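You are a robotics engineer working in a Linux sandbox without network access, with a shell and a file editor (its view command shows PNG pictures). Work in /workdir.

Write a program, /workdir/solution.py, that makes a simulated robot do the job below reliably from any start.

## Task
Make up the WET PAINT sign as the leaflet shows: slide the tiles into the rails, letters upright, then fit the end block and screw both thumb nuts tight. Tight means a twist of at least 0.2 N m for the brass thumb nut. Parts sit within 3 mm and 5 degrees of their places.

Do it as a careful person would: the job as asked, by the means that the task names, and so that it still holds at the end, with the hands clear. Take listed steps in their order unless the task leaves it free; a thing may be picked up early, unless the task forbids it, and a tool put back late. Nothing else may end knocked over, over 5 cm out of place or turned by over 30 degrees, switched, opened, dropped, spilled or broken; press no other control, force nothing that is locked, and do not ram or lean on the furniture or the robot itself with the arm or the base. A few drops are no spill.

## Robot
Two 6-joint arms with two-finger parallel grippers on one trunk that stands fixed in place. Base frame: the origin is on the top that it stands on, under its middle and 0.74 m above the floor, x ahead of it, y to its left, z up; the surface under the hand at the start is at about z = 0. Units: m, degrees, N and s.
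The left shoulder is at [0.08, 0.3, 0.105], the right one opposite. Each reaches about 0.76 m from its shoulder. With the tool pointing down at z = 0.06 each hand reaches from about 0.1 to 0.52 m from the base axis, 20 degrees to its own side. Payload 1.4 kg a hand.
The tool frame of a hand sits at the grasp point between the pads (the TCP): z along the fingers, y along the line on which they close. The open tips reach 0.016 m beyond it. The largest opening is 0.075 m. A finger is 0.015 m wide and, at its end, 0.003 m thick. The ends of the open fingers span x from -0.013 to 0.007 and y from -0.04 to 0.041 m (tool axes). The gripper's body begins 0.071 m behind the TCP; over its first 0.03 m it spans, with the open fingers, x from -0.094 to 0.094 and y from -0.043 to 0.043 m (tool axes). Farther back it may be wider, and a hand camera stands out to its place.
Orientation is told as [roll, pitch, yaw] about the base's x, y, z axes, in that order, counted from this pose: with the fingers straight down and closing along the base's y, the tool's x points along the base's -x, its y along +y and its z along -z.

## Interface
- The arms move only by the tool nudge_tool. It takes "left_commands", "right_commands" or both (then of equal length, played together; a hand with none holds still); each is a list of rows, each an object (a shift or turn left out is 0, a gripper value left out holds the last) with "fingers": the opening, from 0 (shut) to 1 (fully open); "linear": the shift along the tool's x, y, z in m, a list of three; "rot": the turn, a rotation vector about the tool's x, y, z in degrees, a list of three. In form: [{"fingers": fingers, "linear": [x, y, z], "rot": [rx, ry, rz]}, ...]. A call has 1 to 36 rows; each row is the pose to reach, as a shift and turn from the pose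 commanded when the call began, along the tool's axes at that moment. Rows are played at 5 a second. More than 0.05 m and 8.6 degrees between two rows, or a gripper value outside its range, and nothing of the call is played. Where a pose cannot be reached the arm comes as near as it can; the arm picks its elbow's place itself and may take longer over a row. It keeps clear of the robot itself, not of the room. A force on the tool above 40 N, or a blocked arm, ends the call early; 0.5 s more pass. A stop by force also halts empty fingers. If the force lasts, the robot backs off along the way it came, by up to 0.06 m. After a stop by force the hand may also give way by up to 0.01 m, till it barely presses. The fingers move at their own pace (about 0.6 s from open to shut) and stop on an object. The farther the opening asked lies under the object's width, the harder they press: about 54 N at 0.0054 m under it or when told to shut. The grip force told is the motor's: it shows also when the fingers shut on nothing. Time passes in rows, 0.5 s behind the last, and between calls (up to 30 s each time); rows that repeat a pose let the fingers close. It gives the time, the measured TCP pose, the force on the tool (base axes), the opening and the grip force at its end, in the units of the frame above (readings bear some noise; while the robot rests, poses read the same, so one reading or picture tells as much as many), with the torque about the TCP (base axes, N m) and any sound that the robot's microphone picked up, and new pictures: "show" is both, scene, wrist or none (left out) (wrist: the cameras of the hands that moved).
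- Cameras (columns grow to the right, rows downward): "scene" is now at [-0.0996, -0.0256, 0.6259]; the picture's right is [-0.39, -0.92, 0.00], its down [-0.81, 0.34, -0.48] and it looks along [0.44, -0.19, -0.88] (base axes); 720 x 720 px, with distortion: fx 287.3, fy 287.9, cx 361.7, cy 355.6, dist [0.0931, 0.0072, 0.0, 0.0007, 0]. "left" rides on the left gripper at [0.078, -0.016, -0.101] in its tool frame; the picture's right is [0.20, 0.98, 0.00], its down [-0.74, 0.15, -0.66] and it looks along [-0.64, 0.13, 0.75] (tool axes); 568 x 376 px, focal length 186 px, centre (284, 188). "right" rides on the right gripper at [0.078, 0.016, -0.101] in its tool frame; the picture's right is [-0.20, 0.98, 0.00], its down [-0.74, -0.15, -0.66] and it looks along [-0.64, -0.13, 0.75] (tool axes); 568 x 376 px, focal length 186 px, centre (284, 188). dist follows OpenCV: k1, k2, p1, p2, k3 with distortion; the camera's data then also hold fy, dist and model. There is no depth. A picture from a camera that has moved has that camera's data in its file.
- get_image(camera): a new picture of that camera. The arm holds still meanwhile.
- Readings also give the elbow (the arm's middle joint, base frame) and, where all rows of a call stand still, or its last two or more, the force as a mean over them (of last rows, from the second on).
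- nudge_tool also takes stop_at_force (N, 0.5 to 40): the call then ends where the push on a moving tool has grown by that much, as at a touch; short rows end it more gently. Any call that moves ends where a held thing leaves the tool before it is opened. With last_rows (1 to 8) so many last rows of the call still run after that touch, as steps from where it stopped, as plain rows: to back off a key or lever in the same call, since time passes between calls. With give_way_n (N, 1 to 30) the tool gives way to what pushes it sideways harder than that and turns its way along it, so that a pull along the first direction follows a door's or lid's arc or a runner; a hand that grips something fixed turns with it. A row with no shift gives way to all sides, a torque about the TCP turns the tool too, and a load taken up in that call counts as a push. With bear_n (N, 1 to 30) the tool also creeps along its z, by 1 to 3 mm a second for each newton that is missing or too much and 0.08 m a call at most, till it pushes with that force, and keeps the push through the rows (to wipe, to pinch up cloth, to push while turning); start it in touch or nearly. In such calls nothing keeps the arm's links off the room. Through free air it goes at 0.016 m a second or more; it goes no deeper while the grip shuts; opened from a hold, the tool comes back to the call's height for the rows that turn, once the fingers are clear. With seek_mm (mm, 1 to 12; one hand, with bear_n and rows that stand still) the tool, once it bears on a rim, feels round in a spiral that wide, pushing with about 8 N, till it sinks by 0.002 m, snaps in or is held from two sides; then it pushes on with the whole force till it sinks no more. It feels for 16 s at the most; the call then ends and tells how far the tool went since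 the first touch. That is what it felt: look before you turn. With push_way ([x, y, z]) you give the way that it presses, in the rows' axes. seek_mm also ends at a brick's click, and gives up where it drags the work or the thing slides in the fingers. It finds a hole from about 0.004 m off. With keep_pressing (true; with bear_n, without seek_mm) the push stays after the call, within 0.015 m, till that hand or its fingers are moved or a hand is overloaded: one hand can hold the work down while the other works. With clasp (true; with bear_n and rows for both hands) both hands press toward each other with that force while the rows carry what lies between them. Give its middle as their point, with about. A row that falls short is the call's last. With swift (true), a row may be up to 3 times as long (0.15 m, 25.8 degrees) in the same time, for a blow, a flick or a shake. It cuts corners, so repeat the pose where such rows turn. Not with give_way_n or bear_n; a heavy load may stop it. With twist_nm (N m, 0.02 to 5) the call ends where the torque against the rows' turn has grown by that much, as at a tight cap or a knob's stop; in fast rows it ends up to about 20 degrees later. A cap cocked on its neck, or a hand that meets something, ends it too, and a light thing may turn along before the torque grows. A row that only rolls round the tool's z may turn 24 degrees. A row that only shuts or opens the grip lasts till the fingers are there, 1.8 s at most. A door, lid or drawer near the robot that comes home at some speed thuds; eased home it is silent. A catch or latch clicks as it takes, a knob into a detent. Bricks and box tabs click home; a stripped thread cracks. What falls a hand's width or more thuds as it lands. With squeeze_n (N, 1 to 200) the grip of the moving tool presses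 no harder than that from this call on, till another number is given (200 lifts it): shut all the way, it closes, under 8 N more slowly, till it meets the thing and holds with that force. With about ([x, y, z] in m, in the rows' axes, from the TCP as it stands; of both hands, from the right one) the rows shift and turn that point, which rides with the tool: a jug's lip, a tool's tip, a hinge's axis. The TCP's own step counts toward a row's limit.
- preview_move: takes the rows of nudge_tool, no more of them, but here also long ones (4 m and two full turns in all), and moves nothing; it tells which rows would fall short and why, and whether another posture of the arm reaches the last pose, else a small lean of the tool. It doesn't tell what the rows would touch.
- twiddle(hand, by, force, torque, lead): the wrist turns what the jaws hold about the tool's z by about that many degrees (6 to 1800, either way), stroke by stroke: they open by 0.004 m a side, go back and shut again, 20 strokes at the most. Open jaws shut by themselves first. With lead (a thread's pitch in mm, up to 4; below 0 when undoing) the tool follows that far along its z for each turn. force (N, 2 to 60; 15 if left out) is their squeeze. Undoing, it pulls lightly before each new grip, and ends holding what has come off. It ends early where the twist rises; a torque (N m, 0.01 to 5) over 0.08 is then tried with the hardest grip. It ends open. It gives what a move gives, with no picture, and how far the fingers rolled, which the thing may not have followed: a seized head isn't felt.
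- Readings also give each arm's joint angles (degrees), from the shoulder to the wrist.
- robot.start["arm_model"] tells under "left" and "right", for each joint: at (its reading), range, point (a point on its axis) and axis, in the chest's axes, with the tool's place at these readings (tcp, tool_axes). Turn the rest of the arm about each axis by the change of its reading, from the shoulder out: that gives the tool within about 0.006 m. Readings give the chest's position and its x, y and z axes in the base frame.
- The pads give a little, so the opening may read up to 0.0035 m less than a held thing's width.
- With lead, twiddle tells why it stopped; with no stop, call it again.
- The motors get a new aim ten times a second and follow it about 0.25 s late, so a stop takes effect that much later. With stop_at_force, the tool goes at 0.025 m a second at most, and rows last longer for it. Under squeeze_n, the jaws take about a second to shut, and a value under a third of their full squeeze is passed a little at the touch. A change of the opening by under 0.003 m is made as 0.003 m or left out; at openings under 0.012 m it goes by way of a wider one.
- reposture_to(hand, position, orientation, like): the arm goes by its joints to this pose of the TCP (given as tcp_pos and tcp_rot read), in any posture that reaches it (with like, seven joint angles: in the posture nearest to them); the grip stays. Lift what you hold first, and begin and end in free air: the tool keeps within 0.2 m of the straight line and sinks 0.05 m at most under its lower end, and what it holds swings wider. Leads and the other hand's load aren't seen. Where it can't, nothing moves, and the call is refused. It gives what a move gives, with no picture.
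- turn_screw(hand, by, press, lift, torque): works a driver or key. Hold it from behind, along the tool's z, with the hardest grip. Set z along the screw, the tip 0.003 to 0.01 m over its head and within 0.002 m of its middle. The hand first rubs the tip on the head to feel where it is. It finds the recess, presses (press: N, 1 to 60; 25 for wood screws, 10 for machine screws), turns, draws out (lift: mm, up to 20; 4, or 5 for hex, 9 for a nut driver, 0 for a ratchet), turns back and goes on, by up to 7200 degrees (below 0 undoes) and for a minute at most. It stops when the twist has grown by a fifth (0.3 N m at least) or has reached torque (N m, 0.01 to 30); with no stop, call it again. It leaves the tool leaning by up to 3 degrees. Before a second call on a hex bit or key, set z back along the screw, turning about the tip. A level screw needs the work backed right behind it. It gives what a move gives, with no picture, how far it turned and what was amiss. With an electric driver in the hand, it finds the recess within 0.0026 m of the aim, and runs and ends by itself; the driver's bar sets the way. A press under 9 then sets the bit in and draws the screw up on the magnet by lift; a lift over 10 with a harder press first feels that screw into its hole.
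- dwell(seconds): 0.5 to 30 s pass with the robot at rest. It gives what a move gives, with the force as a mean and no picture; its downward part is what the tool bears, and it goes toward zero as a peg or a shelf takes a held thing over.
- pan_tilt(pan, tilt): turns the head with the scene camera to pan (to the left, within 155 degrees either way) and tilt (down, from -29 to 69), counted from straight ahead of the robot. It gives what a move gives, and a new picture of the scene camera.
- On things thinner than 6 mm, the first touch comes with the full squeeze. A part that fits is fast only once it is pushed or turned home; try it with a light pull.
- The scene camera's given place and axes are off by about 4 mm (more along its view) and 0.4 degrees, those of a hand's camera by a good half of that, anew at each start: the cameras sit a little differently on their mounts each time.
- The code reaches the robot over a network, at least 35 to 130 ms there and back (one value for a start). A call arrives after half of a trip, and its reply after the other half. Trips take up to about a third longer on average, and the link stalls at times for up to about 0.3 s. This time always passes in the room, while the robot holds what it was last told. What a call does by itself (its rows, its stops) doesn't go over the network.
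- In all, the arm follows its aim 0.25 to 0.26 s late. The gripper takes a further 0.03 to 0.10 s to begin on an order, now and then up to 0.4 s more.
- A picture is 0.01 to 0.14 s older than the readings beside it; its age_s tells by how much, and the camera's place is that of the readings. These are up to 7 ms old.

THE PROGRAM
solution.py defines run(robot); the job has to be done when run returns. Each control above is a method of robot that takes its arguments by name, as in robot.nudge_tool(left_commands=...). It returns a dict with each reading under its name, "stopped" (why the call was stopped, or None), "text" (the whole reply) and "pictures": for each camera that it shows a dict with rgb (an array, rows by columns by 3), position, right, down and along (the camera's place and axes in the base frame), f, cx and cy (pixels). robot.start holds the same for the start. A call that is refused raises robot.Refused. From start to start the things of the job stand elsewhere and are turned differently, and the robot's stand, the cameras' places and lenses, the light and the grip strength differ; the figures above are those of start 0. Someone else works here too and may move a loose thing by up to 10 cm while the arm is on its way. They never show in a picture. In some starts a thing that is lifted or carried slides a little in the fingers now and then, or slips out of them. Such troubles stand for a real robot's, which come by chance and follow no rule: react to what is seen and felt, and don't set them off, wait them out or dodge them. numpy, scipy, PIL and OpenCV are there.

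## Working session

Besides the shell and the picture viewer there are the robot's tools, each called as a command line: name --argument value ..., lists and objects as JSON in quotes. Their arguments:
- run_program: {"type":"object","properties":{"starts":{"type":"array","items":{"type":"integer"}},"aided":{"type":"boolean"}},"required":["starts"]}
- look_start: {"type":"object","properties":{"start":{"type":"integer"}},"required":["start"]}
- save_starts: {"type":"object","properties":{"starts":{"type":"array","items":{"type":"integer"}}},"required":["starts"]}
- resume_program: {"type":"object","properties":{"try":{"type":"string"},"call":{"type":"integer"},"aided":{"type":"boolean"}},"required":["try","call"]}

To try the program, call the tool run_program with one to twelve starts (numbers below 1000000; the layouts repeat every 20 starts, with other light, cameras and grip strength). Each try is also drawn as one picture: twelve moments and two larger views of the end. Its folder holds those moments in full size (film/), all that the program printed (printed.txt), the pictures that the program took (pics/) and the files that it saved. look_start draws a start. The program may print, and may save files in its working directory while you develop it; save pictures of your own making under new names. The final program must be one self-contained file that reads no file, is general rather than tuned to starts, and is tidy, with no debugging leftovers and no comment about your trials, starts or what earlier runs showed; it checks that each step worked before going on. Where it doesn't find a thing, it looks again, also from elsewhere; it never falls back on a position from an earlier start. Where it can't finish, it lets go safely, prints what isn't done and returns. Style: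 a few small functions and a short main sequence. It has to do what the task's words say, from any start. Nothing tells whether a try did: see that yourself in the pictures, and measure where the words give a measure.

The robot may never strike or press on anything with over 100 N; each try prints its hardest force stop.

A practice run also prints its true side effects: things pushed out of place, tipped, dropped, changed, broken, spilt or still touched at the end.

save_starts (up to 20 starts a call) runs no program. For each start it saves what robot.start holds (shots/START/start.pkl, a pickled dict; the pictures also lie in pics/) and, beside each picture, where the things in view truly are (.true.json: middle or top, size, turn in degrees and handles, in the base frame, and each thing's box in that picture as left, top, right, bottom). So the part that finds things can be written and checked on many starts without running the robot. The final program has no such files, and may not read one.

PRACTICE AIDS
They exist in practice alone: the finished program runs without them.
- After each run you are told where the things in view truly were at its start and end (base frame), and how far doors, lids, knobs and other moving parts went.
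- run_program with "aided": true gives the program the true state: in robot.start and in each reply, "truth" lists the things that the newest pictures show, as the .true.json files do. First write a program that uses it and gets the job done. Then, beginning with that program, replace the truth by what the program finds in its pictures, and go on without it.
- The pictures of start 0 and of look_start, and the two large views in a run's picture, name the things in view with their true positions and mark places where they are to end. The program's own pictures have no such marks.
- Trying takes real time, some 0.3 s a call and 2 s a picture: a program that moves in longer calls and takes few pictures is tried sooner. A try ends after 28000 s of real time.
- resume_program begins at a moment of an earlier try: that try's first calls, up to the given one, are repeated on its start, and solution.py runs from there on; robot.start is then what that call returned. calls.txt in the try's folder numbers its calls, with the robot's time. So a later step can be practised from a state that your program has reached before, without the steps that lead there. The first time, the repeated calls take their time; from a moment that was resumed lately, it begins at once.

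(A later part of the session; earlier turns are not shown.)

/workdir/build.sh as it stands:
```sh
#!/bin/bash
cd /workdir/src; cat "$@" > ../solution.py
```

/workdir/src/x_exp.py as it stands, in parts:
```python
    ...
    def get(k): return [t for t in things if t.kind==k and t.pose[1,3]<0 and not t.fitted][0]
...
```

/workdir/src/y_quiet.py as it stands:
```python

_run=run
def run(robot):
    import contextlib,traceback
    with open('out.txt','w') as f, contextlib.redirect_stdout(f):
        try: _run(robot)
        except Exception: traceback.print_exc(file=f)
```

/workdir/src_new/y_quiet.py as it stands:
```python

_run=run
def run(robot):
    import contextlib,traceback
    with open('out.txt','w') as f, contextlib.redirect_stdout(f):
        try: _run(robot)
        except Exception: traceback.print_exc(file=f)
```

View /workdir/runs/008_start13/film.png

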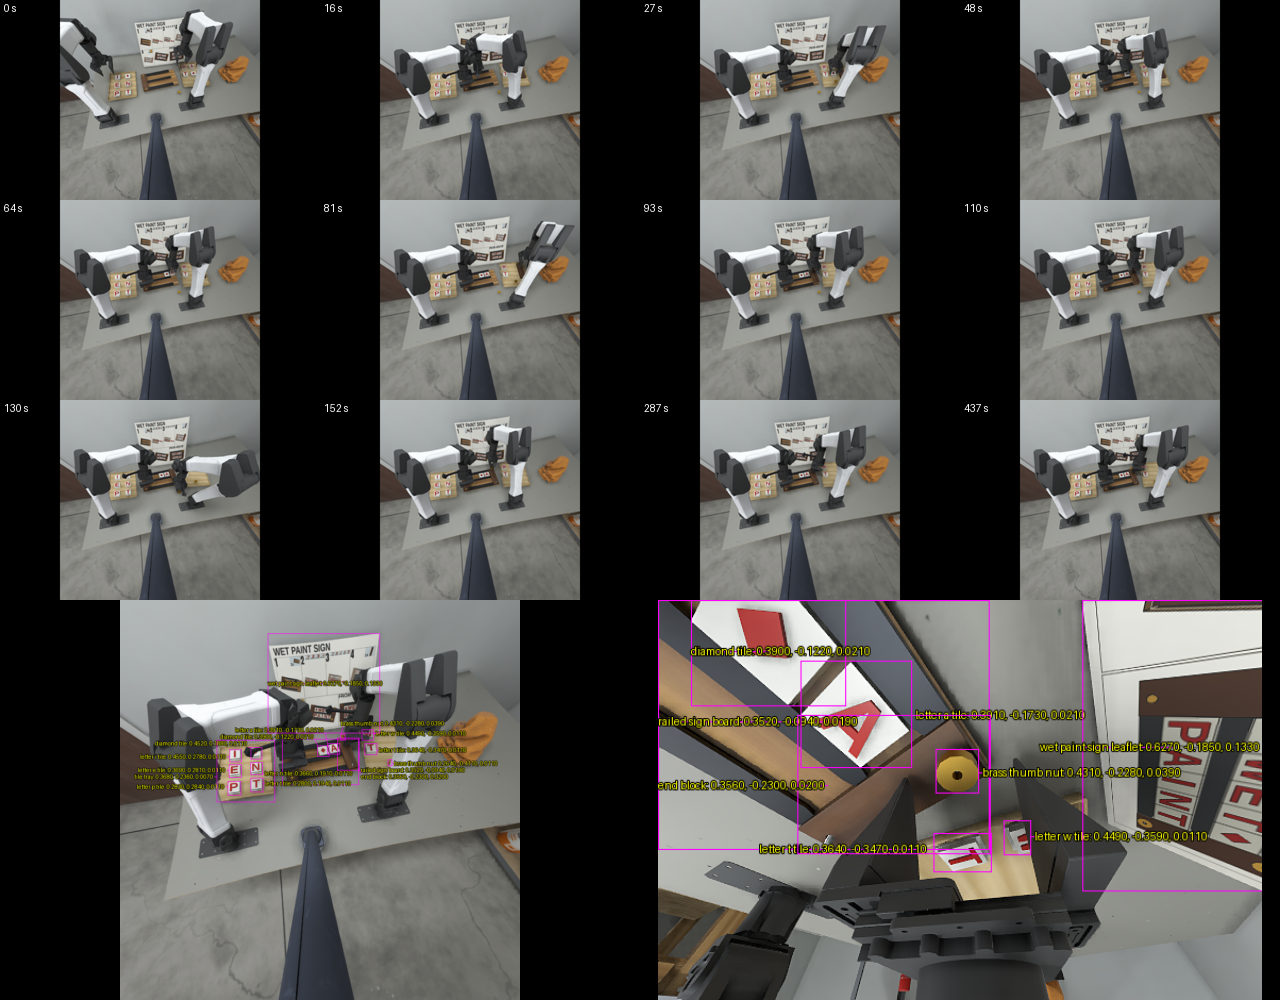

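```bash
cd /workdir && cat > src/x_nut.py <<'EOF'
np.set_printoptions(precision=2,suppress=True,linewidth=200)
def run(robot):
    print(robot.start.keys())
    def tr():
        r=robot.get_image(camera='right')
        print('   truth',[(x['name'][:5],x['centre'],x['yaw'],x['tilt'],x['foot_top_z']) for x in r['truth'] if 'nut' in x['name'] or 'board' in x['name']])
    def show(r): print(round(r['time'],1),r['stopped'],r['right_tcp_pos'],r['right_tcp_rot'],'F',r['right_contact_force'],'T',r['right_wrist_torque'],r['right_grip_width'],r['right_grip_force'],r['right_joint angles'][-1],[l for l in r['text'].split('\n') if not l.startswith(('left_','right_','chest','head','time'))])
    show(robot.start); tr()
    def go(rows,**k):
        r=robot.nudge_tool(right_commands=rows,**k); show(r); return r
    for k in range(4):
        go([{'rot':[0,0,15*(i+1)]} for i in range(2)]); tr()
    for s in range(5):
        go([{'fingers':.034/.075}])
        go([{'rot':[0,0,-20*(i+1)]} for i in range(9)])
        go([{'fingers':0}]); tr()
        for k in range(2):
            go([{'rot':[0,0,15*(i+1)],'linear':[0,0,0.00025*(i+1)/6]} for i in range(6)],twist_nm=0.3); tr()
EOF
./build.sh a_geometry.py x_nut.py y_quiet.py
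```

```text
(no output)
```

resume_program --try "008_start13" --call 174 --aided true

```text
start 13: the program ran to its end; ended at 202 s after 49 calls; force stops 0; side effects: lb nut0 is still touched; picture: runs/009_start13/film.png
truly, at the start (base frame, m): railed sign board middle [0.352, -0.094, 0.019], turned -88.0 degrees; diamond tile middle [0.452, 0.188, 0.011], turned -92.0 degrees; letter w tile middle [0.449, -0.359, 0.011], turned -98.0 degrees; letter e tile middle [0.369, 0.281, 0.011], turned -92.0 degrees; letter t tile middle [0.28, 0.194, 0.011], turned -92.0 degrees; diamond tile middle [0.353, -0.421, 0.011], turned -98.0 degrees; letter p tile middle [0.283, 0.284, 0.011], turned -92.0 degrees; letter a tile middle [0.439, -0.433, 0.011], turned -98.0 degrees; letter i tile middle [0.455, 0.278, 0.011], turned -92.0 degrees; letter n tile middle [0.366, 0.191, 0.011], turned -92.0 degrees; letter t tile middle [0.364, -0.347, 0.011], turned -98.0 degrees; end block middle [0.372, -0.502, 0.01], turned -98.0 degrees; brass thumb nut middle [0.191, -0.237, 0.007], turned 44.0 degrees; brass thumb nut middle [0.264, -0.411, 0.011], turned 82.0 degrees; tile tray middle [0.368, 0.236, 0.007], turned -92.0 degrees; end block tray middle [0.353, -0.424, 0.007], turned -98.0 degrees
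truly, at the end (base frame, m): railed sign board middle [0.352, -0.094, 0.019], turned -88.0 degrees; diamond tile middle [0.452, 0.188, 0.011], turned -92.0 degrees; letter w tile middle [0.449, -0.359, 0.011], turned -98.0 degrees; letter e tile middle [0.369, 0.281, 0.011], turned -92.0 degrees; letter t tile middle [0.28, 0.194, 0.011], turned -92.0 degrees; diamond tile middle [0.389, -0.121, 0.021], turned -88.0 degrees; letter p tile middle [0.283, 0.284, 0.011], turned -92.0 degrees; letter a tile middle [0.391, -0.173, 0.021], turned -88.0 degrees; letter i tile middle [0.455, 0.278, 0.011], turned -92.0 degrees; letter n tile middle [0.366, 0.191, 0.011], turned -92.0 degrees; letter t tile middle [0.364, -0.347, 0.011], turned -98.0 degrees; end block middle [0.358, -0.229, 0.02], turned -88.0 degrees; brass thumb nut middle [0.431, -0.227, 0.036], turned 113.0 degrees; wet paint sign leaflet middle [0.627, -0.185, 0.133], turned -92.0 degrees; tile tray middle [0.368, 0.236, 0.007], turned -92.0 degrees; end block tray middle [0.353, -0.424, 0.007], turned -98.0 degrees
```

```bash
cd /workdir && cut -c1-330 runs/009_start13/out.txt | sed "s/('raile', \[0.352, -0.094, 0.019\], -88.0, 0, \[0.0, 0.038\]), //"
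```

```text
dict_keys(['stopped', 'text', 'time', 'left_tcp_pos', 'left_tcp_rot', 'left_contact_force', 'left_wrist_torque', 'left_grip_width', 'left_grip_force', 'left_joint angles', 'left_elbow', 'right_tcp_pos', 'right_tcp_rot', 'right_contact_force', 'right_wrist_torque', 'right_grip_width', 'right_grip_force', 'right_joint angles', 'ri
157.6 None [0.4311, -0.2302, 0.0537] [0.2, 2.4, 3.3] F [1.9, 0.5, 2.1] T [-0.03, 0.04, 0.0] 0.0253 54.0 6.4 ['taken']
   truth [('brass', [0.432, -0.228, 0.044], 44.0, 0, [0.036, 0.051])]
158.6 None [0.4293, -0.2288, 0.0489] [-1.5, 2.6, -26.2] F [-7.2, -0.7, -2.0] T [0.32, -0.24, 0.11] 0.0253 54.3 33.3 ["right joints allow a turn about the tool's z of: [80.0, -160.0]"]
   truth [('brass', [0.432, -0.227, 0.039], 15.0, 0, [0.032, 0.046]), ('brass', [0.264, -0.411, 0.011], 82.0, 0, [0.004, 0.018])]
159.6 None [0.4288, -0.2266, 0.0481] [-2.2, 1.8, -55.9] F [-5.1, -0.9, -0.4] T [0.0, -0.2, 0.08] 0.0253 54.3 61.0 ["right joints allow a turn about the tool's z of: [50.0, -190.0]"]
   truth [('brass', [0.432, -0.227, 0.039], -15.0, 0, [0.032, 0.046]), ('brass', [0.264, -0.411, 0.011], 82.0, 0, [0.004, 0.018])]
160.6 None [0.4298, -0.2254, 0.047] [-2.9, 0.6, -85.7] F [3.9, 1.2, 0.5] T [0.07, -0.36, 0.1] 0.0253 53.9 90.2 ["right joints allow a turn about the tool's z of: [20.0, -220.0]"]
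   truth [('brass', [0.432, -0.227, 0.039], -45.0, 0, [0.032, 0.046]), ('brass', [0.264, -0.411, 0.011], 82.0, 0, [0.004, 0.018])]
161.6 None [0.4306, -0.2248, 0.0463] [-2.8, -0.4, -111.7] F [1.1, 2.9, -3.8] T [-0.06, -0.06, 0.02] 0.0253 53.6 116.8 ['right hand out of reach, approached as far as the arm can: row 2 (row 2: joint 6 at its end (1 is at the shoulder); short by 0.001 m and 4.0 degrees)', "right joints allow a turn about the tool's z of: [0.0, -2
   truth [('brass', [0.432, -0.227, 0.039], -70.0, 0, [0.032, 0.046])]
162.6 None [0.4306, -0.2279, 0.0473] [-2.8, -0.4, -112.2] F [-0.3, -0.3, -1.2] T [0.07, 0.0, 0.07] 0.0343 0.2 116.8 ["right joints allow a turn about the tool's z of: [0.0, -240.0]"]
164.9 None [0.4328, -0.2315, 0.0484] [2.0, 1.0, 66.6] F [7.0, 1.8, 0.7] T [-0.05, 0.12, 0.0] 0.0343 0.1 -51.2 ["right joints allow a turn about the tool's z of: [180.0, -60.0]"]
165.9 None [0.4325, -0.232, 0.0481] [2.1, 1.1, 66.5] F [0.1, 0.0, 0.0] T [0.04, 0.06, 0.01] 0.0253 53.9 -51.1 ["right joints allow a turn about the tool's z of: [180.0, -60.0]"]
   truth [('brass', [0.431, -0.227, 0.039], -68.0, 0, [0.032, 0.046])]
167.7 None [0.4273, -0.2275, 0.0485] [-1.2, 3.5, -22.5] F [1.9, 1.1, 0.1] T [-0.09, 0.0, 0.11] 0.0253 54.1 29.9 ["right joints allow a turn about the tool's z of: [90.0, -150.0]"]
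   truth [('brass', [0.431, -0.227, 0.038], -158.0, 0, [0.031, 0.045])]
169.5 None [0.4315, -0.2224, 0.0458] [-2.8, 0.1, -111.6] F [5.9, 2.8, 0.7] T [-0.09, -0.17, 0.11] 0.0253 53.8 116.9 ["right joints allow a turn about the tool's z of: [0.0, -240.0]"]
   truth [('brass', [0.431, -0.227, 0.038], 112.0, 0, [0.031, 0.045])]
170.5 None [0.4318, -0.2251, 0.0453] [-2.7, -0.2, -111.9] F [1.8, 0.8, -0.6] T [0.07, -0.01, 0.05] 0.0343 0.0 116.8 ["right joints allow a turn about the tool's z of: [0.0, -240.0]"]
172.8 None [0.4327, -0.232, 0.0477] [2.2, 1.0, 66.4] F [-2.8, 0.4, -1.3] T [-0.09, -0.02, -0.06] 0.0343 0.0 -51.1 ["right joints allow a turn about the tool's z of: [180.0, -60.0]"]
173.8 None [0.4326, -0.2317, 0.0477] [2.1, 1.1, 66.6] F [2.0, -0.1, 0.1] T [0.07, -0.07, -0.01] 0.0253 53.7 -51.2 ["right joints allow a turn about the tool's z of: [180.0, -60.0]"]
   truth [('brass', [0.431, -0.227, 0.038], 112.0, 0, [0.031, 0.045])]
175.6 None [0.4275, -0.2283, 0.0482] [-1.3, 3.4, -22.5] F [-0.4, 0.6, -0.6] T [0.06, -0.04, 0.08] 0.0253 54.1 29.9 ["right joints allow a turn about the tool's z of: [90.0, -150.0]"]
   truth [('brass', [0.431, -0.227, 0.038], 22.0, 0, [0.031, 0.045])]
177.3 None [0.4316, -0.2227, 0.0452] [-2.8, 0.1, -111.7] F [3.9, 2.3, -0.4] T [-0.04, -0.1, 0.12] 0.0253 54.1 116.9 ["right joints allow a turn about the tool's z of: [0.0, -240.0]"]
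   truth [('brass', [0.431, -0.227, 0.038], -68.0, 0, [0.031, 0.045])]
178.3 None [0.4315, -0.2258, 0.045] [-3.0, 0.0, -112.1] F [2.4, 0.4, -1.2] T [0.07, 0.0, 0.09] 0.0343 0.1 116.8 ["right joints allow a turn about the tool's z of: [0.0, -240.0]"]
180.8 None [0.4325, -0.2311, 0.0483] [2.2, 1.1, 66.5] F [-2.3, -1.4, -0.6] T [0.09, -0.03, -0.05] 0.0343 0.0 -51.0 ["right joints allow a turn about the tool's z of: [180.0, -60.0]"]
181.9 None [0.4329, -0.2311, 0.0479] [2.1, 1.0, 66.6] F [0.0, -0.8, 0.2] T [-0.02, 0.04, -0.03] 0.0255 53.9 -51.2 ["right joints allow a turn about the tool's z of: [180.0, -60.0]"]
   truth [('brass', [0.431, -0.227, 0.038], -68.0, 0, [0.031, 0.045])]
183.7 None [0.4281, -0.2286, 0.0479] [-1.2, 3.1, -22.6] F [-1.6, 0.9, -0.3] T [0.09, -0.09, 0.04] 0.0253 54.2 30.0 ["right joints allow a turn about the tool's z of: [90.0, -150.0]"]
   truth [('brass', [0.431, -0.227, 0.037], -158.0, 0, [0.03, 0.044])]
185.5 None [0.4312, -0.2234, 0.0451] [-2.9, 0.4, -111.7] F [4.6, 3.2, 0.8] T [-0.25, -0.11, 0.12] 0.0253 53.2 116.6 ["right joints allow a turn about the tool's z of: [0.0, -240.0]"]
   truth [('brass', [0.431, -0.227, 0.037], 113.0, 0, [0.03, 0.044])]
186.5 None [0.431, -0.2262, 0.0446] [-2.7, -0.6, -111.8] F [0.6, 0.3, -0.2] T [0.07, 0.01, 0.08] 0.0343 0.1 116.8 ["right joints allow a turn about the tool's z of: [0.0, -240.0]"]
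188.8 None [0.4321, -0.2324, 0.0471] [2.5, 1.0, 66.5] F [-4.4, -1.2, -1.1] T [-0.02, -0.07, -0.03] 0.0343 0.1 -51.4 ["right joints allow a turn about the tool's z of: [180.0, -60.0]"]
189.8 None [0.4324, -0.2314, 0.047] [2.2, 1.0, 66.6] F [1.5, -0.1, 0.1] T [0.05, 0.06, 0.03] 0.0255 54.2 -51.2 ["right joints allow a turn about the tool's z of: [180.0, -60.0]"]
   truth [('brass', [0.431, -0.227, 0.037], 112.0, 0, [0.03, 0.044])]
191.6 None [0.4275, -0.2281, 0.0477] [-1.1, 3.3, -22.5] F [5.1, 2.2, 0.9] T [0.03, -0.18, 0.12] 0.0253 54.3 29.9 ["right joints allow a turn about the tool's z of: [90.0, -150.0]"]
   truth [('brass', [0.431, -0.227, 0.037], 23.0, 0, [0.03, 0.044])]
193.4 None [0.431, -0.2228, 0.0449] [-3.2, 0.1, -111.6] F [1.3, 2.5, 0.1] T [-0.2, -0.31, 0.11] 0.0253 53.4 116.7 ["right joints allow a turn about the tool's z of: [0.0, -240.0]"]
   truth [('brass', [0.431, -0.227, 0.037], -68.0, 0, [0.03, 0.044])]
194.7 None [0.4319, -0.2273, 0.0472] [-2.6, 0.0, -112.2] F [0.9, 0.6, 0.4] T [0.07, 0.01, 0.03] 0.0343 0.0 116.8 ["right joints allow a turn about the tool's z of: [0.0, -240.0]"]
197.1 None [0.4313, -0.2317, 0.0466] [2.3, 1.3, 66.7] F [-6.9, -1.7, -1.5] T [0.05, -0.06, -0.02] 0.0343 0.1 -51.2 ["right joints allow a turn about the tool's z of: [180.0, -60.0]"]
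198.0 None [0.432, -0.2323, 0.0465] [2.2, 1.2, 66.6] F [1.1, 0.7, -0.9] T [0.0, 0.07, 0.01] 0.0255 53.8 -51.2 ["right joints allow a turn about the tool's z of: [180.0, -60.0]"]
   truth [('brass', [0.431, -0.227, 0.037], -67.0, 0, [0.03, 0.044])]
199.9 None [0.427, -0.2276, 0.0471] [-1.0, 3.5, -22.5] F [8.6, 2.4, -0.3] T [-0.07, -0.01, 0.1] 0.0253 53.9 29.9 ["right joints allow a turn about the tool's z of: [90.0, -150.0]"]
   truth [('brass', [0.431, -0.227, 0.036], -157.0, 0, [0.029, 0.043])]
201.7 None [0.4316, -0.2224, 0.0439] [-2.9, 0.5, -111.8] F [3.3, 2.4, -0.1] T [-0.12, -0.28, 0.12] 0.0253 54.4 116.8 ["right joints allow a turn about the tool's z of: [0.0, -240.0]"]
   truth [('brass', [0.431, -0.227, 0.036], 113.0, 0, [0.029, 0.043])]
```

```bash
cd /workdir && python3 -c "
import pickle,numpy as np
np.set_printoptions(precision=4,suppress=True)
s=pickle.load(open('shots/13/start.pkl','rb'))
m=s['arm_model']['right']
for k in m: print(k,np.array(m[k]) if not isinstance(m[k],str) else m[k])
print(s['text'][-1500:])
"
```

```text
at [ 0.4  26.61  0.   72.89 82.85 89.59  0.  ]
range [[-148.  173.]
 [ -88.  118.]
 [   0.    0.]
 [   2.  175.]
 [ -88.   88.]
 [   2.  178.]
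 [-118.  118.]]
point [[ 0.06   -0.3    -0.0409]
 [ 0.08   -0.2998  0.    ]
 [ 0.08   -0.2998  0.    ]
 [ 0.1982 -0.299   0.2361]
 [ 0.4498 -0.2972  0.2548]
 [ 0.4862 -0.297   0.1792]
 [ 0.4453 -0.297   0.1456]]
axis [[ 0.      0.      1.    ]
 [-0.007   1.      0.    ]
 [ 0.      0.      0.    ]
 [-0.007   1.      0.    ]
 [-0.007   1.      0.    ]
 [-0.9991 -0.007   0.0411]
 [-0.0411  0.0068 -0.9991]]
slides [False False False False False False False]
tcp [ 0.3959 -0.2965  0.0165]
tool_axes [[-0.9991 -0.0071  0.0411]
 [-0.0068  1.      0.0071]
 [-0.0411  0.0068 -0.9991]]
time: 0.0
left_tcp_pos: [0.3988, 0.2967, 0.1238]
left_tcp_rot: [-0.3, 0.7, 0.1]
left_contact_force: [-0.1, -1.1, -0.6]
left_wrist_torque: [-0.03, 0.01, -0.06]
left_grip_width: 0.075
left_grip_force: 0.0
left_joint angles: [0.4, 25.7, 0.0, 73.4, 81.6, 89.7, 0.4]
left_elbow: [0.1941, 0.299, 0.343]
right_tcp_pos: [0.3959, -0.2966, 0.1213]
right_tcp_rot: [0.4, 2.4, 0.4]
right_contact_force: [-1.0, 1.4, 0.2]
right_wrist_torque: [0.02, 0.01, -0.03]
right_grip_width: 0.075
right_grip_force: 0.2
right_joint angles: [0.4, 26.6, 0.0, 72.9, 82.9, 89.6, 0.0]
right_elbow: [0.198, -0.2991, 0.3411]
chest position: [-0.0001, 0.0, 0.105]
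chest axes: [[1.0, 0.0, 0.0], [0.0, 1.0, 0.0], [0.0, 0.0, 1.0]]
head pan, tilt: [-11.8, 66.4]
```

```bash
cd /workdir && tail -3 runs/009_start13/calls.txt && cat > src/x_nut.py <<'EOF'
np.set_printoptions(precision=2,suppress=True,linewidth=200)
def run(robot):
    def tr():
        r=robot.get_image(camera='right')
        print('   truth',[(x['name'][:5],x['centre'],x['yaw'],x['foot_top_z']) for x in r['truth'] if 'nut' in x['name'] or 'board' in x['name']][:2])
    def show(r): print(round(r['time'],1),r['stopped'],r['right_tcp_pos'],r['right_tcp_rot'],'F',r['right_contact_force'],'T',r['right_wrist_torque'],r['right_grip_width'],r['right_grip_force'],[l for l in r['text'].split('\n') if not l.startswith(('left_','right_','right j','chest','head','time'))])
    def go(rows,q=0,**k):
        r=robot.nudge_tool(right_commands=rows,**k)
        if not q: show(r)
        return r
    yaw=robot.start['right_tcp_rot'][2]
    for s in range(9):
        go([{'fingers':.036/.075}],1)
        back=60-yaw
        go([{'rot':[0,0,-back*(i+1)/9]} for i in range(9)],1)
        go([{'fingers':0}],1)
        r=go([{'rot':[0,0,5*(i+1)],'linear':[0,0,0.0005*(i+1)/33]} for i in range(33)],twist_nm=0.3); tr()
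        yaw=r['right_tcp_rot'][2]
        if r['stopped']: break
    show(robot.dwell(seconds=.5))
    for k in range(8):
        go([{'rot':[0,0,1.5]}]*3); tr()
EOF
./build.sh a_geometry.py x_nut.py y_quiet.py
```

```text
221 200.0 s get_image
222 201.7 s nudge_tool
223 201.8 s get_image
```

resume_program --try "009_start13" --call 222 --aided true

```text
start 13: the program ran to its end; ended at 303 s after 57 calls; force stops 0; side effects: lb nut0 is still touched; picture: runs/010_start13/film.png
truly, at the start (base frame, m): railed sign board middle [0.352, -0.094, 0.019], turned -88.0 degrees; diamond tile middle [0.452, 0.188, 0.011], turned -92.0 degrees; letter w tile middle [0.449, -0.359, 0.011], turned -98.0 degrees; letter e tile middle [0.369, 0.281, 0.011], turned -92.0 degrees; letter t tile middle [0.28, 0.194, 0.011], turned -92.0 degrees; diamond tile middle [0.353, -0.421, 0.011], turned -98.0 degrees; letter p tile middle [0.283, 0.284, 0.011], turned -92.0 degrees; letter a tile middle [0.439, -0.433, 0.011], turned -98.0 degrees; letter i tile middle [0.455, 0.278, 0.011], turned -92.0 degrees; letter n tile middle [0.366, 0.191, 0.011], turned -92.0 degrees; letter t tile middle [0.364, -0.347, 0.011], turned -98.0 degrees; end block middle [0.372, -0.502, 0.01], turned -98.0 degrees; brass thumb nut middle [0.191, -0.237, 0.007], turned 44.0 degrees; brass thumb nut middle [0.264, -0.411, 0.011], turned 82.0 degrees; tile tray middle [0.368, 0.236, 0.007], turned -92.0 degrees; end block tray middle [0.353, -0.424, 0.007], turned -98.0 degrees
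truly, at the end (base frame, m): railed sign board middle [0.352, -0.093, 0.019], turned -88.0 degrees; diamond tile middle [0.452, 0.188, 0.011], turned -92.0 degrees; letter w tile middle [0.449, -0.359, 0.011], turned -98.0 degrees; letter e tile middle [0.369, 0.281, 0.011], turned -92.0 degrees; letter t tile middle [0.28, 0.194, 0.011], turned -92.0 degrees; diamond tile middle [0.39, -0.121, 0.021], turned -88.0 degrees; letter p tile middle [0.283, 0.284, 0.011], turned -92.0 degrees; letter a tile middle [0.391, -0.172, 0.021], turned -88.0 degrees; letter i tile middle [0.455, 0.278, 0.011], turned -92.0 degrees; letter n tile middle [0.366, 0.191, 0.011], turned -92.0 degrees; letter t tile middle [0.364, -0.347, 0.011], turned -98.0 degrees; end block middle [0.358, -0.229, 0.02], turned -88.0 degrees; brass thumb nut middle [0.432, -0.227, 0.033], turned 13.0 degrees; wet paint sign leaflet middle [0.627, -0.185, 0.133], turned -92.0 degrees; tile tray middle [0.368, 0.236, 0.007], turned -92.0 degrees; end block tray middle [0.353, -0.424, 0.007], turned -98.0 degrees
```

```bash
cd /workdir && cut -c1-330 runs/010_start13/out.txt
```

```text
213.2 None [0.431, -0.2227, 0.0426] [-3.2, 0.8, -105.4] F [1.9, 3.1, 0.2] T [-0.18, -0.2, 0.07] 0.026 54.0 []
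   truth [('raile', [0.352, -0.093, 0.019], -88.0, [0.0, 0.038]), ('brass', [0.431, -0.227, 0.036], -51.0, [0.029, 0.043])]
224.7 None [0.4312, -0.2222, 0.0433] [-2.9, 0.9, -105.0] F [3.0, 1.8, -0.2] T [0.05, -0.08, 0.12] 0.0253 54.0 []
   truth [('raile', [0.352, -0.094, 0.019], -88.0, [0.0, 0.038]), ('brass', [0.431, -0.227, 0.035], 146.0, [0.028, 0.042])]
236.1 None [0.4312, -0.2227, 0.0424] [-3.1, 0.8, -104.4] F [1.3, 1.8, 0.6] T [-0.11, -0.41, 0.09] 0.026 54.1 []
   truth [('raile', [0.352, -0.093, 0.019], -88.0, [0.0, 0.038]), ('brass', [0.432, -0.227, 0.035], -16.0, [0.028, 0.042])]
247.6 None [0.4315, -0.2223, 0.0418] [-3.0, 0.8, -105.0] F [1.6, 2.4, -0.3] T [-0.25, -0.22, 0.03] 0.0253 54.6 []
   truth [('raile', [0.352, -0.093, 0.019], -88.0, [0.0, 0.038]), ('brass', [0.432, -0.227, 0.034], 179.0, [0.027, 0.041])]
259.0 None [0.4312, -0.2226, 0.0406] [-3.2, 0.6, -105.0] F [2.6, 1.4, 0.0] T [0.02, -0.37, 0.04] 0.0256 54.3 []
   truth [('raile', [0.352, -0.093, 0.019], -88.0, [0.0, 0.038]), ('brass', [0.432, -0.227, 0.034], 19.0, [0.027, 0.041])]
270.4 None [0.4315, -0.2222, 0.041] [-2.8, 1.0, -105.3] F [2.3, 2.4, -0.3] T [-0.22, -0.19, 0.09] 0.0256 54.3 []
   truth [('raile', [0.352, -0.093, 0.019], -88.0, [0.0, 0.038]), ('brass', [0.432, -0.227, 0.033], -147.0, [0.026, 0.04])]
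282.7 None [0.432, -0.2204, 0.0405] [-3.0, 1.3, -104.7] F [1.6, 2.5, 0.2] T [-0.07, -0.36, 0.11] 0.0253 54.1 []
   truth [('raile', [0.352, -0.093, 0.019], -88.0, [0.0, 0.038]), ('brass', [0.432, -0.227, 0.033], 55.0, [0.026, 0.04])]
291.9 stopped in row 12 (right hand): the torque grew by the amount asked; the commanded pose is now the measured one [0.4268, -0.2295, 0.0432] [0.3, 3.2, 7.5] F [-0.9, -0.1, -0.2] T [-0.06, -0.05, -0.09] 0.0252 53.7 ['stopped in row 12 (right hand): the torque grew by the amount asked; the commanded pose is now the measured one
   truth [('raile', [0.352, -0.093, 0.019], -88.0, [0.0, 0.038]), ('brass', [0.432, -0.227, 0.033], 19.0, [0.026, 0.04])]
293.0 None [0.4272, -0.2295, 0.0432] [0.2, 3.1, 7.4] F [0.7, 0.5, 1.2] T [-0.07, 0.01, -0.07] 0.0252 53.9 []
294.1 None [0.4274, -0.2299, 0.0431] [0.2, 3.0, 7.2] F [2.1, 0.5, 0.1] T [-0.08, 0.08, 0.06] 0.0252 53.6 []
   truth [('raile', [0.352, -0.093, 0.019], -88.0, [0.0, 0.038]), ('brass', [0.432, -0.227, 0.033], 19.0, [0.026, 0.04])]
295.3 None [0.4274, -0.23, 0.0431] [0.2, 3.0, 6.9] F [2.5, 0.5, 0.9] T [0.01, 0.1, 0.22] 0.0252 54.3 []
   truth [('raile', [0.352, -0.093, 0.019], -88.0, [0.0, 0.038]), ('brass', [0.432, -0.227, 0.033], 19.0, [0.026, 0.04])]
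296.5 None [0.4273, -0.2299, 0.0431] [0.2, 3.0, 6.3] F [0.0, 0.0, 0.9] T [0.09, -0.03, 0.24] 0.0252 53.7 []
   truth [('raile', [0.352, -0.093, 0.019], -88.0, [0.0, 0.038]), ('brass', [0.432, -0.227, 0.033], 18.0, [0.026, 0.04])]
297.7 None [0.4271, -0.2299, 0.0432] [-0.1, 3.1, 4.9] F [-2.1, -0.6, -0.5] T [0.12, -0.03, 0.27] 0.0252 53.8 []
   truth [('raile', [0.352, -0.093, 0.019], -88.0, [0.0, 0.038]), ('brass', [0.432, -0.227, 0.033], 18.0, [0.026, 0.04])]
298.9 None [0.4272, -0.2297, 0.0431] [0.0, 3.1, 3.5] F [1.8, 0.5, 0.3] T [-0.12, 0.04, 0.35] 0.0253 53.5 []
   truth [('raile', [0.352, -0.093, 0.019], -88.0, [0.0, 0.038]), ('brass', [0.432, -0.227, 0.033], 16.0, [0.026, 0.04])]
300.1 None [0.427, -0.2296, 0.0432] [-0.2, 3.1, 2.3] F [0.5, 0.7, 0.9] T [-0.18, -0.01, 0.42] 0.0253 53.9 []
   truth [('raile', [0.352, -0.093, 0.019], -88.0, [0.0, 0.038]), ('brass', [0.432, -0.227, 0.033], 15.0, [0.026, 0.04])]
301.3 None [0.427, -0.2295, 0.0431] [-0.3, 2.8, 0.9] F [0.6, 0.1, 1.1] T [-0.18, -0.03, 0.39] 0.0253 53.7 []
   truth [('raile', [0.352, -0.093, 0.019], -88.0, [0.0, 0.038]), ('brass', [0.432, -0.227, 0.033], 14.0, [0.026, 0.04])]
302.5 None [0.4269, -0.2294, 0.0431] [-0.3, 2.9, -0.3] F [-0.9, 0.1, -0.3] T [0.11, -0.21, 0.34] 0.0253 53.3 []
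   truth [('raile', [0.352, -0.093, 0.019], -88.0, [0.0, 0.038]), ('brass', [0.432, -0.227, 0.033], 13.0, [0.026, 0.04])]
```

```bash
cd /workdir && tail -1 runs/010_start13/calls.txt && cat > src/x_nut.py <<'EOF'
np.set_printoptions(precision=2,suppress=True,linewidth=200)
def run(robot):
    def tr():
        r=robot.get_image(camera='right')
        return [(x['centre'],x['yaw']) for x in r['truth'] if 'nut' in x['name'] or 'board' in x['name']][:2]
    def show(r): print(round(r['time'],1),r['stopped'],r['right_tcp_rot'][2],'F',r['right_contact_force'],'T',r['right_wrist_torque'][2],r['right_grip_width'],[l for l in r['text'].split('\n') if not l.startswith(('left_','right_','right j','chest','head','time'))],tr())
    for k in range(22):
        show(robot.nudge_tool(right_commands=[{'rot':[0,0,2]}]+[{'rot':[0,0,4]}]*5))
EOF
./build.sh a_geometry.py x_nut.py y_quiet.py
```

```text
279 302.6 s get_image
```

resume_program --try "010_start13" --call 278 --aided true

```text
start 13: the program ran to its end; ended at 342 s after 44 calls; force stops 0; side effects: lb nut0 is still touched; picture: runs/011_start13/film.png
truly, at the start (base frame, m): railed sign board middle [0.352, -0.094, 0.019], turned -88.0 degrees; diamond tile middle [0.452, 0.188, 0.011], turned -92.0 degrees; letter w tile middle [0.449, -0.359, 0.011], turned -98.0 degrees; letter e tile middle [0.369, 0.281, 0.011], turned -92.0 degrees; letter t tile middle [0.28, 0.194, 0.011], turned -92.0 degrees; diamond tile middle [0.353, -0.421, 0.011], turned -98.0 degrees; letter p tile middle [0.283, 0.284, 0.011], turned -92.0 degrees; letter a tile middle [0.439, -0.433, 0.011], turned -98.0 degrees; letter i tile middle [0.455, 0.278, 0.011], turned -92.0 degrees; letter n tile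 middle [0.366, 0.191, 0.011], turned -92.0 degrees; letter t tile middle [0.364, -0.347, 0.011], turned -98.0 degrees; end block middle [0.372, -0.502, 0.01], turned -98.0 degrees; brass thumb nut middle [0.191, -0.237, 0.007], turned 44.0 degrees; brass thumb nut middle [0.264, -0.411, 0.011], turned 82.0 degrees; tile tray middle [0.368, 0.236, 0.007], turned -92.0 degrees; end block tray middle [0.353, -0.424, 0.007], turned -98.0 degrees
truly, at the end (base frame, m): railed sign board middle [0.351, -0.094, 0.019], turned -88.0 degrees; diamond tile middle [0.452, 0.188, 0.011], turned -92.0 degrees; letter w tile middle [0.449, -0.359, 0.011], turned -98.0 degrees; letter e tile middle [0.369, 0.281, 0.011], turned -92.0 degrees; letter t tile middle [0.28, 0.194, 0.011], turned -92.0 degrees; diamond tile middle [0.389, -0.122, 0.021], turned -89.0 degrees; letter p tile middle [0.283, 0.284, 0.011], turned -92.0 degrees; letter a tile middle [0.39, -0.173, 0.021], turned -89.0 degrees; letter i tile middle [0.455, 0.278, 0.011], turned -92.0 degrees; letter n tile middle [0.366, 0.191, 0.011], turned -92.0 degrees; letter t tile middle [0.364, -0.347, 0.011], turned -98.0 degrees; end block middle [0.356, -0.23, 0.02], turned -88.0 degrees; brass thumb nut middle [0.43, -0.228, 0.033], turned -1.0 degrees; wet paint sign leaflet middle [0.627, -0.185, 0.133], turned -92.0 degrees; tile tray middle [0.368, 0.236, 0.007], turned -92.0 degrees; end block tray middle [0.353, -0.424, 0.007], turned -98.0 degrees
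```

```bash
cd /workdir && cut -c1-330 runs/011_start13/out.txt
```

```text
304.3 None -4.1 F [0.4, 0.1, 0.4] T 0.44 0.0253 [] [([0.352, -0.093, 0.019], -88.0), ([0.432, -0.227, 0.033], 11.0)]
306.1 None -7.9 F [2.8, 0.8, 0.4] T 0.55 0.0253 [] [([0.352, -0.093, 0.019], -88.0), ([0.432, -0.227, 0.033], 8.0)]
307.9 None -11.5 F [0.5, 0.5, 0.3] T 0.56 0.0255 [] [([0.352, -0.093, 0.019], -88.0), ([0.432, -0.227, 0.033], 6.0)]
309.6 None -15.0 F [0.7, 1.1, 0.5] T 0.58 0.0256 [] [([0.352, -0.093, 0.019], -88.0), ([0.432, -0.227, 0.033], 4.0)]
311.4 None -20.4 F [-1.1, -0.1, 0.3] T 0.34 0.026 [] [([0.352, -0.093, 0.019], -88.0), ([0.432, -0.227, 0.033], 2.0)]
313.2 None -25.0 F [-1.2, 1.8, 1.1] T 0.28 0.026 [] [([0.352, -0.093, 0.019], -88.0), ([0.432, -0.227, 0.033], 2.0)]
315.0 None -29.6 F [0.2, 1.7, 0.0] T 0.22 0.0256 [] [([0.352, -0.093, 0.019], -88.0), ([0.432, -0.227, 0.033], 2.0)]
316.8 None -34.6 F [0.1, 1.4, -0.2] T 0.06 0.0255 [] [([0.352, -0.093, 0.019], -88.0), ([0.432, -0.227, 0.033], 2.0)]
318.6 None -38.1 F [2.5, 1.7, 0.6] T 0.17 0.0253 [] [([0.352, -0.093, 0.019], -88.0), ([0.432, -0.227, 0.033], 2.0)]
320.4 None -41.1 F [0.0, 1.3, 0.2] T 0.34 0.0253 [] [([0.352, -0.093, 0.019], -88.0), ([0.432, -0.227, 0.033], 2.0)]
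322.2 None -43.9 F [-0.3, 0.5, 0.9] T 0.41 0.0253 [] [([0.352, -0.093, 0.019], -88.0), ([0.432, -0.227, 0.033], 2.0)]
324.0 None -47.4 F [2.0, 1.1, -0.7] T 0.48 0.0256 [] [([0.352, -0.093, 0.019], -88.0), ([0.432, -0.227, 0.033], 1.0)]
325.8 None -52.4 F [-0.8, 2.0, 0.0] T 0.34 0.0258 [] [([0.352, -0.093, 0.019], -88.0), ([0.432, -0.227, 0.033], 1.0)]
327.6 None -57.3 F [2.1, 2.2, 0.0] T 0.29 0.0258 [] [([0.352, -0.093, 0.019], -88.0), ([0.432, -0.227, 0.033], 1.0)]
329.4 None -61.6 F [-0.2, 1.9, -1.4] T 0.19 0.0256 [] [([0.352, -0.093, 0.019], -88.0), ([0.432, -0.227, 0.033], 1.0)]
331.2 None -65.9 F [0.0, 2.6, 0.0] T 0.17 0.0253 [] [([0.352, -0.093, 0.019], -88.0), ([0.432, -0.227, 0.033], 1.0)]
333.0 None -69.2 F [1.7, 2.4, 0.0] T 0.3 0.0252 [] [([0.352, -0.093, 0.019], -88.0), ([0.432, -0.227, 0.033], 1.0)]
334.8 None -72.8 F [2.3, 2.1, -0.1] T 0.38 0.025 [] [([0.352, -0.093, 0.019], -88.0), ([0.431, -0.227, 0.033], 0.0)]
336.6 None -76.0 F [1.3, 2.4, 0.3] T 0.42 0.0252 [] [([0.352, -0.094, 0.019], -88.0), ([0.43, -0.228, 0.033], 0.0)]
338.4 None -79.6 F [1.6, 2.7, 0.1] T 0.47 0.0253 [] [([0.352, -0.094, 0.019], -88.0), ([0.43, -0.228, 0.033], -1.0)]
340.2 None -84.2 F [1.0, 3.0, -0.2] T 0.36 0.0256 [] [([0.351, -0.094, 0.019], -88.0), ([0.43, -0.228, 0.033], -1.0)]
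342.0 None -89.1 F [0.4, 2.8, 0.0] T 0.26 0.0256 [] [([0.351, -0.094, 0.019], -88.0), ([0.43, -0.228, 0.033], -1.0)]
```

```bash
cd /workdir && cat shots/13/pics/*scene.true.json | python3 -c "
import json,sys
d=json.load(sys.stdin)
print(type(d), d.keys() if isinstance(d,dict) else '')
for x in (d if isinstance(d,list) else d['things'])[:30]:
    if 'tile' not in x['name'] or 'tray' in x['name']: print(x)
"; ls tmp dev; cat > tmp/lay.py <<'EOF'
import json,glob,cv2,numpy as np
S=330
ims=[]
for n in range(20):
    im=np.full((int(.8*S),int(1.45*S),3),255,np.uint8)
    def P(x,y): return (int((.6-y)*S),int((.72-x)*S))
    seen={}
    for f in sorted(glob.glob(f'/workdir/shots/{n}/pics/*.true.json')):
        for t in json.load(open(f)): seen[(t['name'],tuple(t['centre']))]=t
    for t in seen.values():
        c=t['centre']; s=t['size']; a=np.radians(t['yaw']); R=np.array([[np.cos(a),-np.sin(a)],[np.sin(a),np.cos(a)]])
        pts=np.array([[1,1],[1,-1],[-1,-1],[-1,1]])*np.array(s[:2])/2@R.T+c[:2]
        nm=t['name']; col=(0,0,255) if 'nut' in nm else (0,120,0) if 'board' in nm else (255,0,0) if 'leaflet' in nm else (0,0,0) if ('tile' in nm or 'block' in nm) else (0,150,255)
        cv2.polylines(im,[np.array([P(*p) for p in pts])],True,col,1)
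        if 'board' in nm:
            for sy in (-1,1): cv2.circle(im,P(*(R@[.137,sy*.074]+c[:2])),3,(0,120,0),-1)
    for y in (-.3,.3):
        cv2.circle(im,P(.06,y),int(.05*S),(150,150,150),1); cv2.circle(im,P(.06,y),int(.45*S),(200,200,200),1)
    cv2.circle(im,P(0,0),int(.06*S),(150,150,150),1)
    cv2.putText(im,str(n),(3,16),0,.6,(0,0,0),2); im[-1]=0; im[:,-1]=0
    ims.append(im)
cv2.imwrite('/workdir/tmp/v.png',np.vstack([np.hstack(ims[k:k+4]) for k in range(0,20,4)]))
EOF
python3 tmp/lay.py
```

```text
<class 'dict'> dict_keys(['time_s', 'things'])
{'name': 'railed sign board', 'centre': [0.352, -0.094, 0.019], 'size': [0.322, 0.176, 0.038], 'yaw': -88.0, 'tilt': 0, 'foot_top_z': [0.0, 0.038], 'box': [289, 247, 429, 332]}
{'name': 'end block', 'centre': [0.372, -0.502, 0.01], 'size': [0.049, 0.176, 0.012], 'yaw': -98.0, 'tilt': 0, 'foot_top_z': [0.004, 0.016], 'box': [489, 228, 495, 246]}
{'name': 'brass thumb nut', 'centre': [0.191, -0.237, 0.007], 'size': [0.027, 0.027, 0.014], 'yaw': 44.0, 'tilt': 0, 'foot_top_z': [0.0, 0.014], 'box': [424, 326, 435, 337]}
{'name': 'brass thumb nut', 'centre': [0.264, -0.411, 0.011], 'size': [0.027, 0.027, 0.014], 'yaw': 82.0, 'tilt': 0, 'foot_top_z': [0.004, 0.018]}
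{'name': 'tile tray', 'centre': [0.368, 0.236, 0.007], 'size': [0.23, 0.28, 0.013], 'yaw': -92.0, 'tilt': 0, 'foot_top_z': [0.0, 0.013], 'box': [170, 252, 278, 364]}
{'name': 'end block tray', 'centre': [0.353, -0.424, 0.007], 'size': [0.23, 0.28, 0.013], 'yaw': -98.0, 'tilt': 0, 'foot_top_z': [0.0, 0.013], 'box': [428, 220, 546, 315]}
dev:
D.pkl
D2.pkl
armfit.py
ba.py
d.txt
data.py
fric.py
fric2.py
geom.py
kin.py
rect.py
t1.py
vis.py

tmp:
cams.py
crop.py
l.png
m0.png
m1.png
mont.py
o.py
pnp.py
sil.py
tab.py
v.png
v.pyTraceback (most recent call last):
  File "/workdir/tmp/lay.py", line 9, in <module>
    for t in json.load(open(f)): seen[(t['name'],tuple(t['centre']))]=t
                                       ~^^^^^^^^
TypeError: string indices must be integers, not 'str'
```

View /workdir/tmp/v.png

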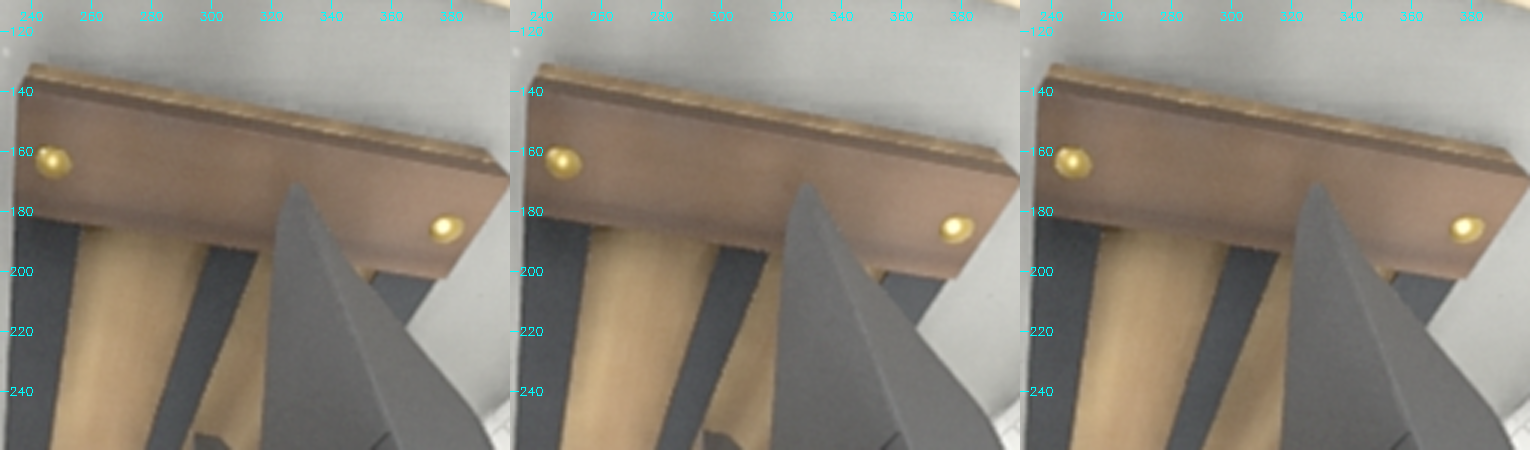

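```bash
cd /workdir && sed -i "s/for t in json.load(open(f)):/for t in json.load(open(f))['things']:/" tmp/lay.py && python3 tmp/lay.py
```

```text
Traceback (most recent call last):
  File "/workdir/tmp/lay.py", line 11, in <module>
    c=t['centre']; s=t['size']; a=np.radians(t['yaw']); R=np.array([[np.cos(a),-np.sin(a)],[np.sin(a),np.cos(a)]])
                     ~^^^^^^^^
KeyError: 'size'
```

View /workdir/tmp/v.png

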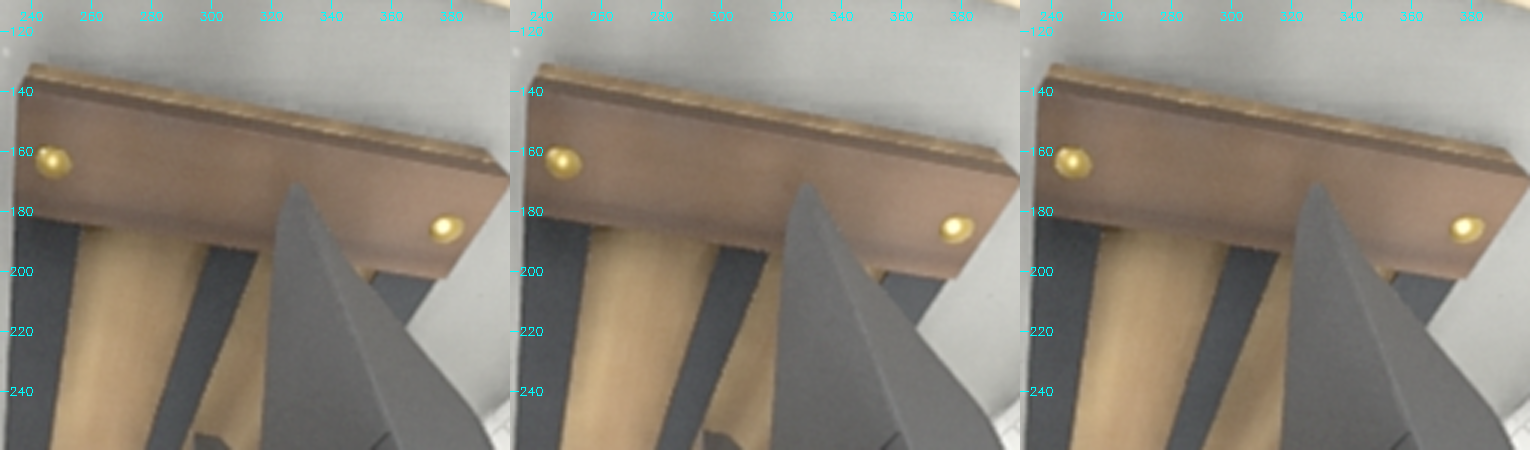

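```bash
cd /workdir && sed -i "s/    for t in seen.values():/    for t in seen.values():\n        if 'size' not in t: print(n,t); continue/" tmp/lay.py && python3 tmp/lay.py | head -20; python3 - <<'EOF'
import json,glob
names={}
for n in range(20):
    for f in sorted(glob.glob(f'/workdir/shots/{n}/pics/*.true.json')):
        for t in json.load(open(f))['things']:
            if not any(k in t['name'] for k in ('tile','nut','block','board')): names.setdefault(t['name'],{})[n]=(t['centre'],t.get('size'),t.get('yaw'))
for k,v in names.items():
    print(k)
    for n in v: print('  ',n,v[n])
EOF
```

```text
15 {'name': 'orange t-shirt', 'centre': [0.297, -0.74, 0.035], 'corners': [[0.188, -0.672, 0.004], [0.269, -0.84, 0.006], [0.399, -0.803, 0.007], [0.335, -0.655, 0.01]], 'top_z': 0.127, 'own_corners': [[0.216, -0.735, 0.002], [0.292, -0.717, 0.001], [0.313, -0.838, 0.001], [0.236, -0.667, 0.003]], 'lies_open': 0.17, 'neck': [0.389, -0.793, 0.002], 'box': [633, 272, 689, 368]}
16 {'name': 'orange t-shirt', 'centre': [0.297, -0.54, 0.035], 'corners': [[0.188, -0.472, 0.004], [0.269, -0.64, 0.006], [0.399, -0.603, 0.007], [0.335, -0.455, 0.01]], 'top_z': 0.127, 'own_corners': [[0.216, -0.535, 0.002], [0.292, -0.517, 0.001], [0.313, -0.638, 0.001], [0.236, -0.467, 0.003]], 'lies_open': 0.17, 'neck': [0.389, -0.593, 0.002], 'box': [583, 322, 712, 411]}
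wet paint sign leaflet
   4 ([0.623, -0.082, 0.133], [0.42, 0.193, 0.265], -90.0)
   7 ([0.554, -0.183, 0.133], [0.42, 0.193, 0.265], -91.0)
   11 ([0.631, -0.107, 0.133], [0.42, 0.193, 0.265], -90.0)
   18 ([0.629, -0.146, 0.133], [0.42, 0.193, 0.265], -91.0)
orange t-shirt
   15 ([0.297, -0.74, 0.035], None, None)
   16 ([0.297, -0.54, 0.035], None, None)
```

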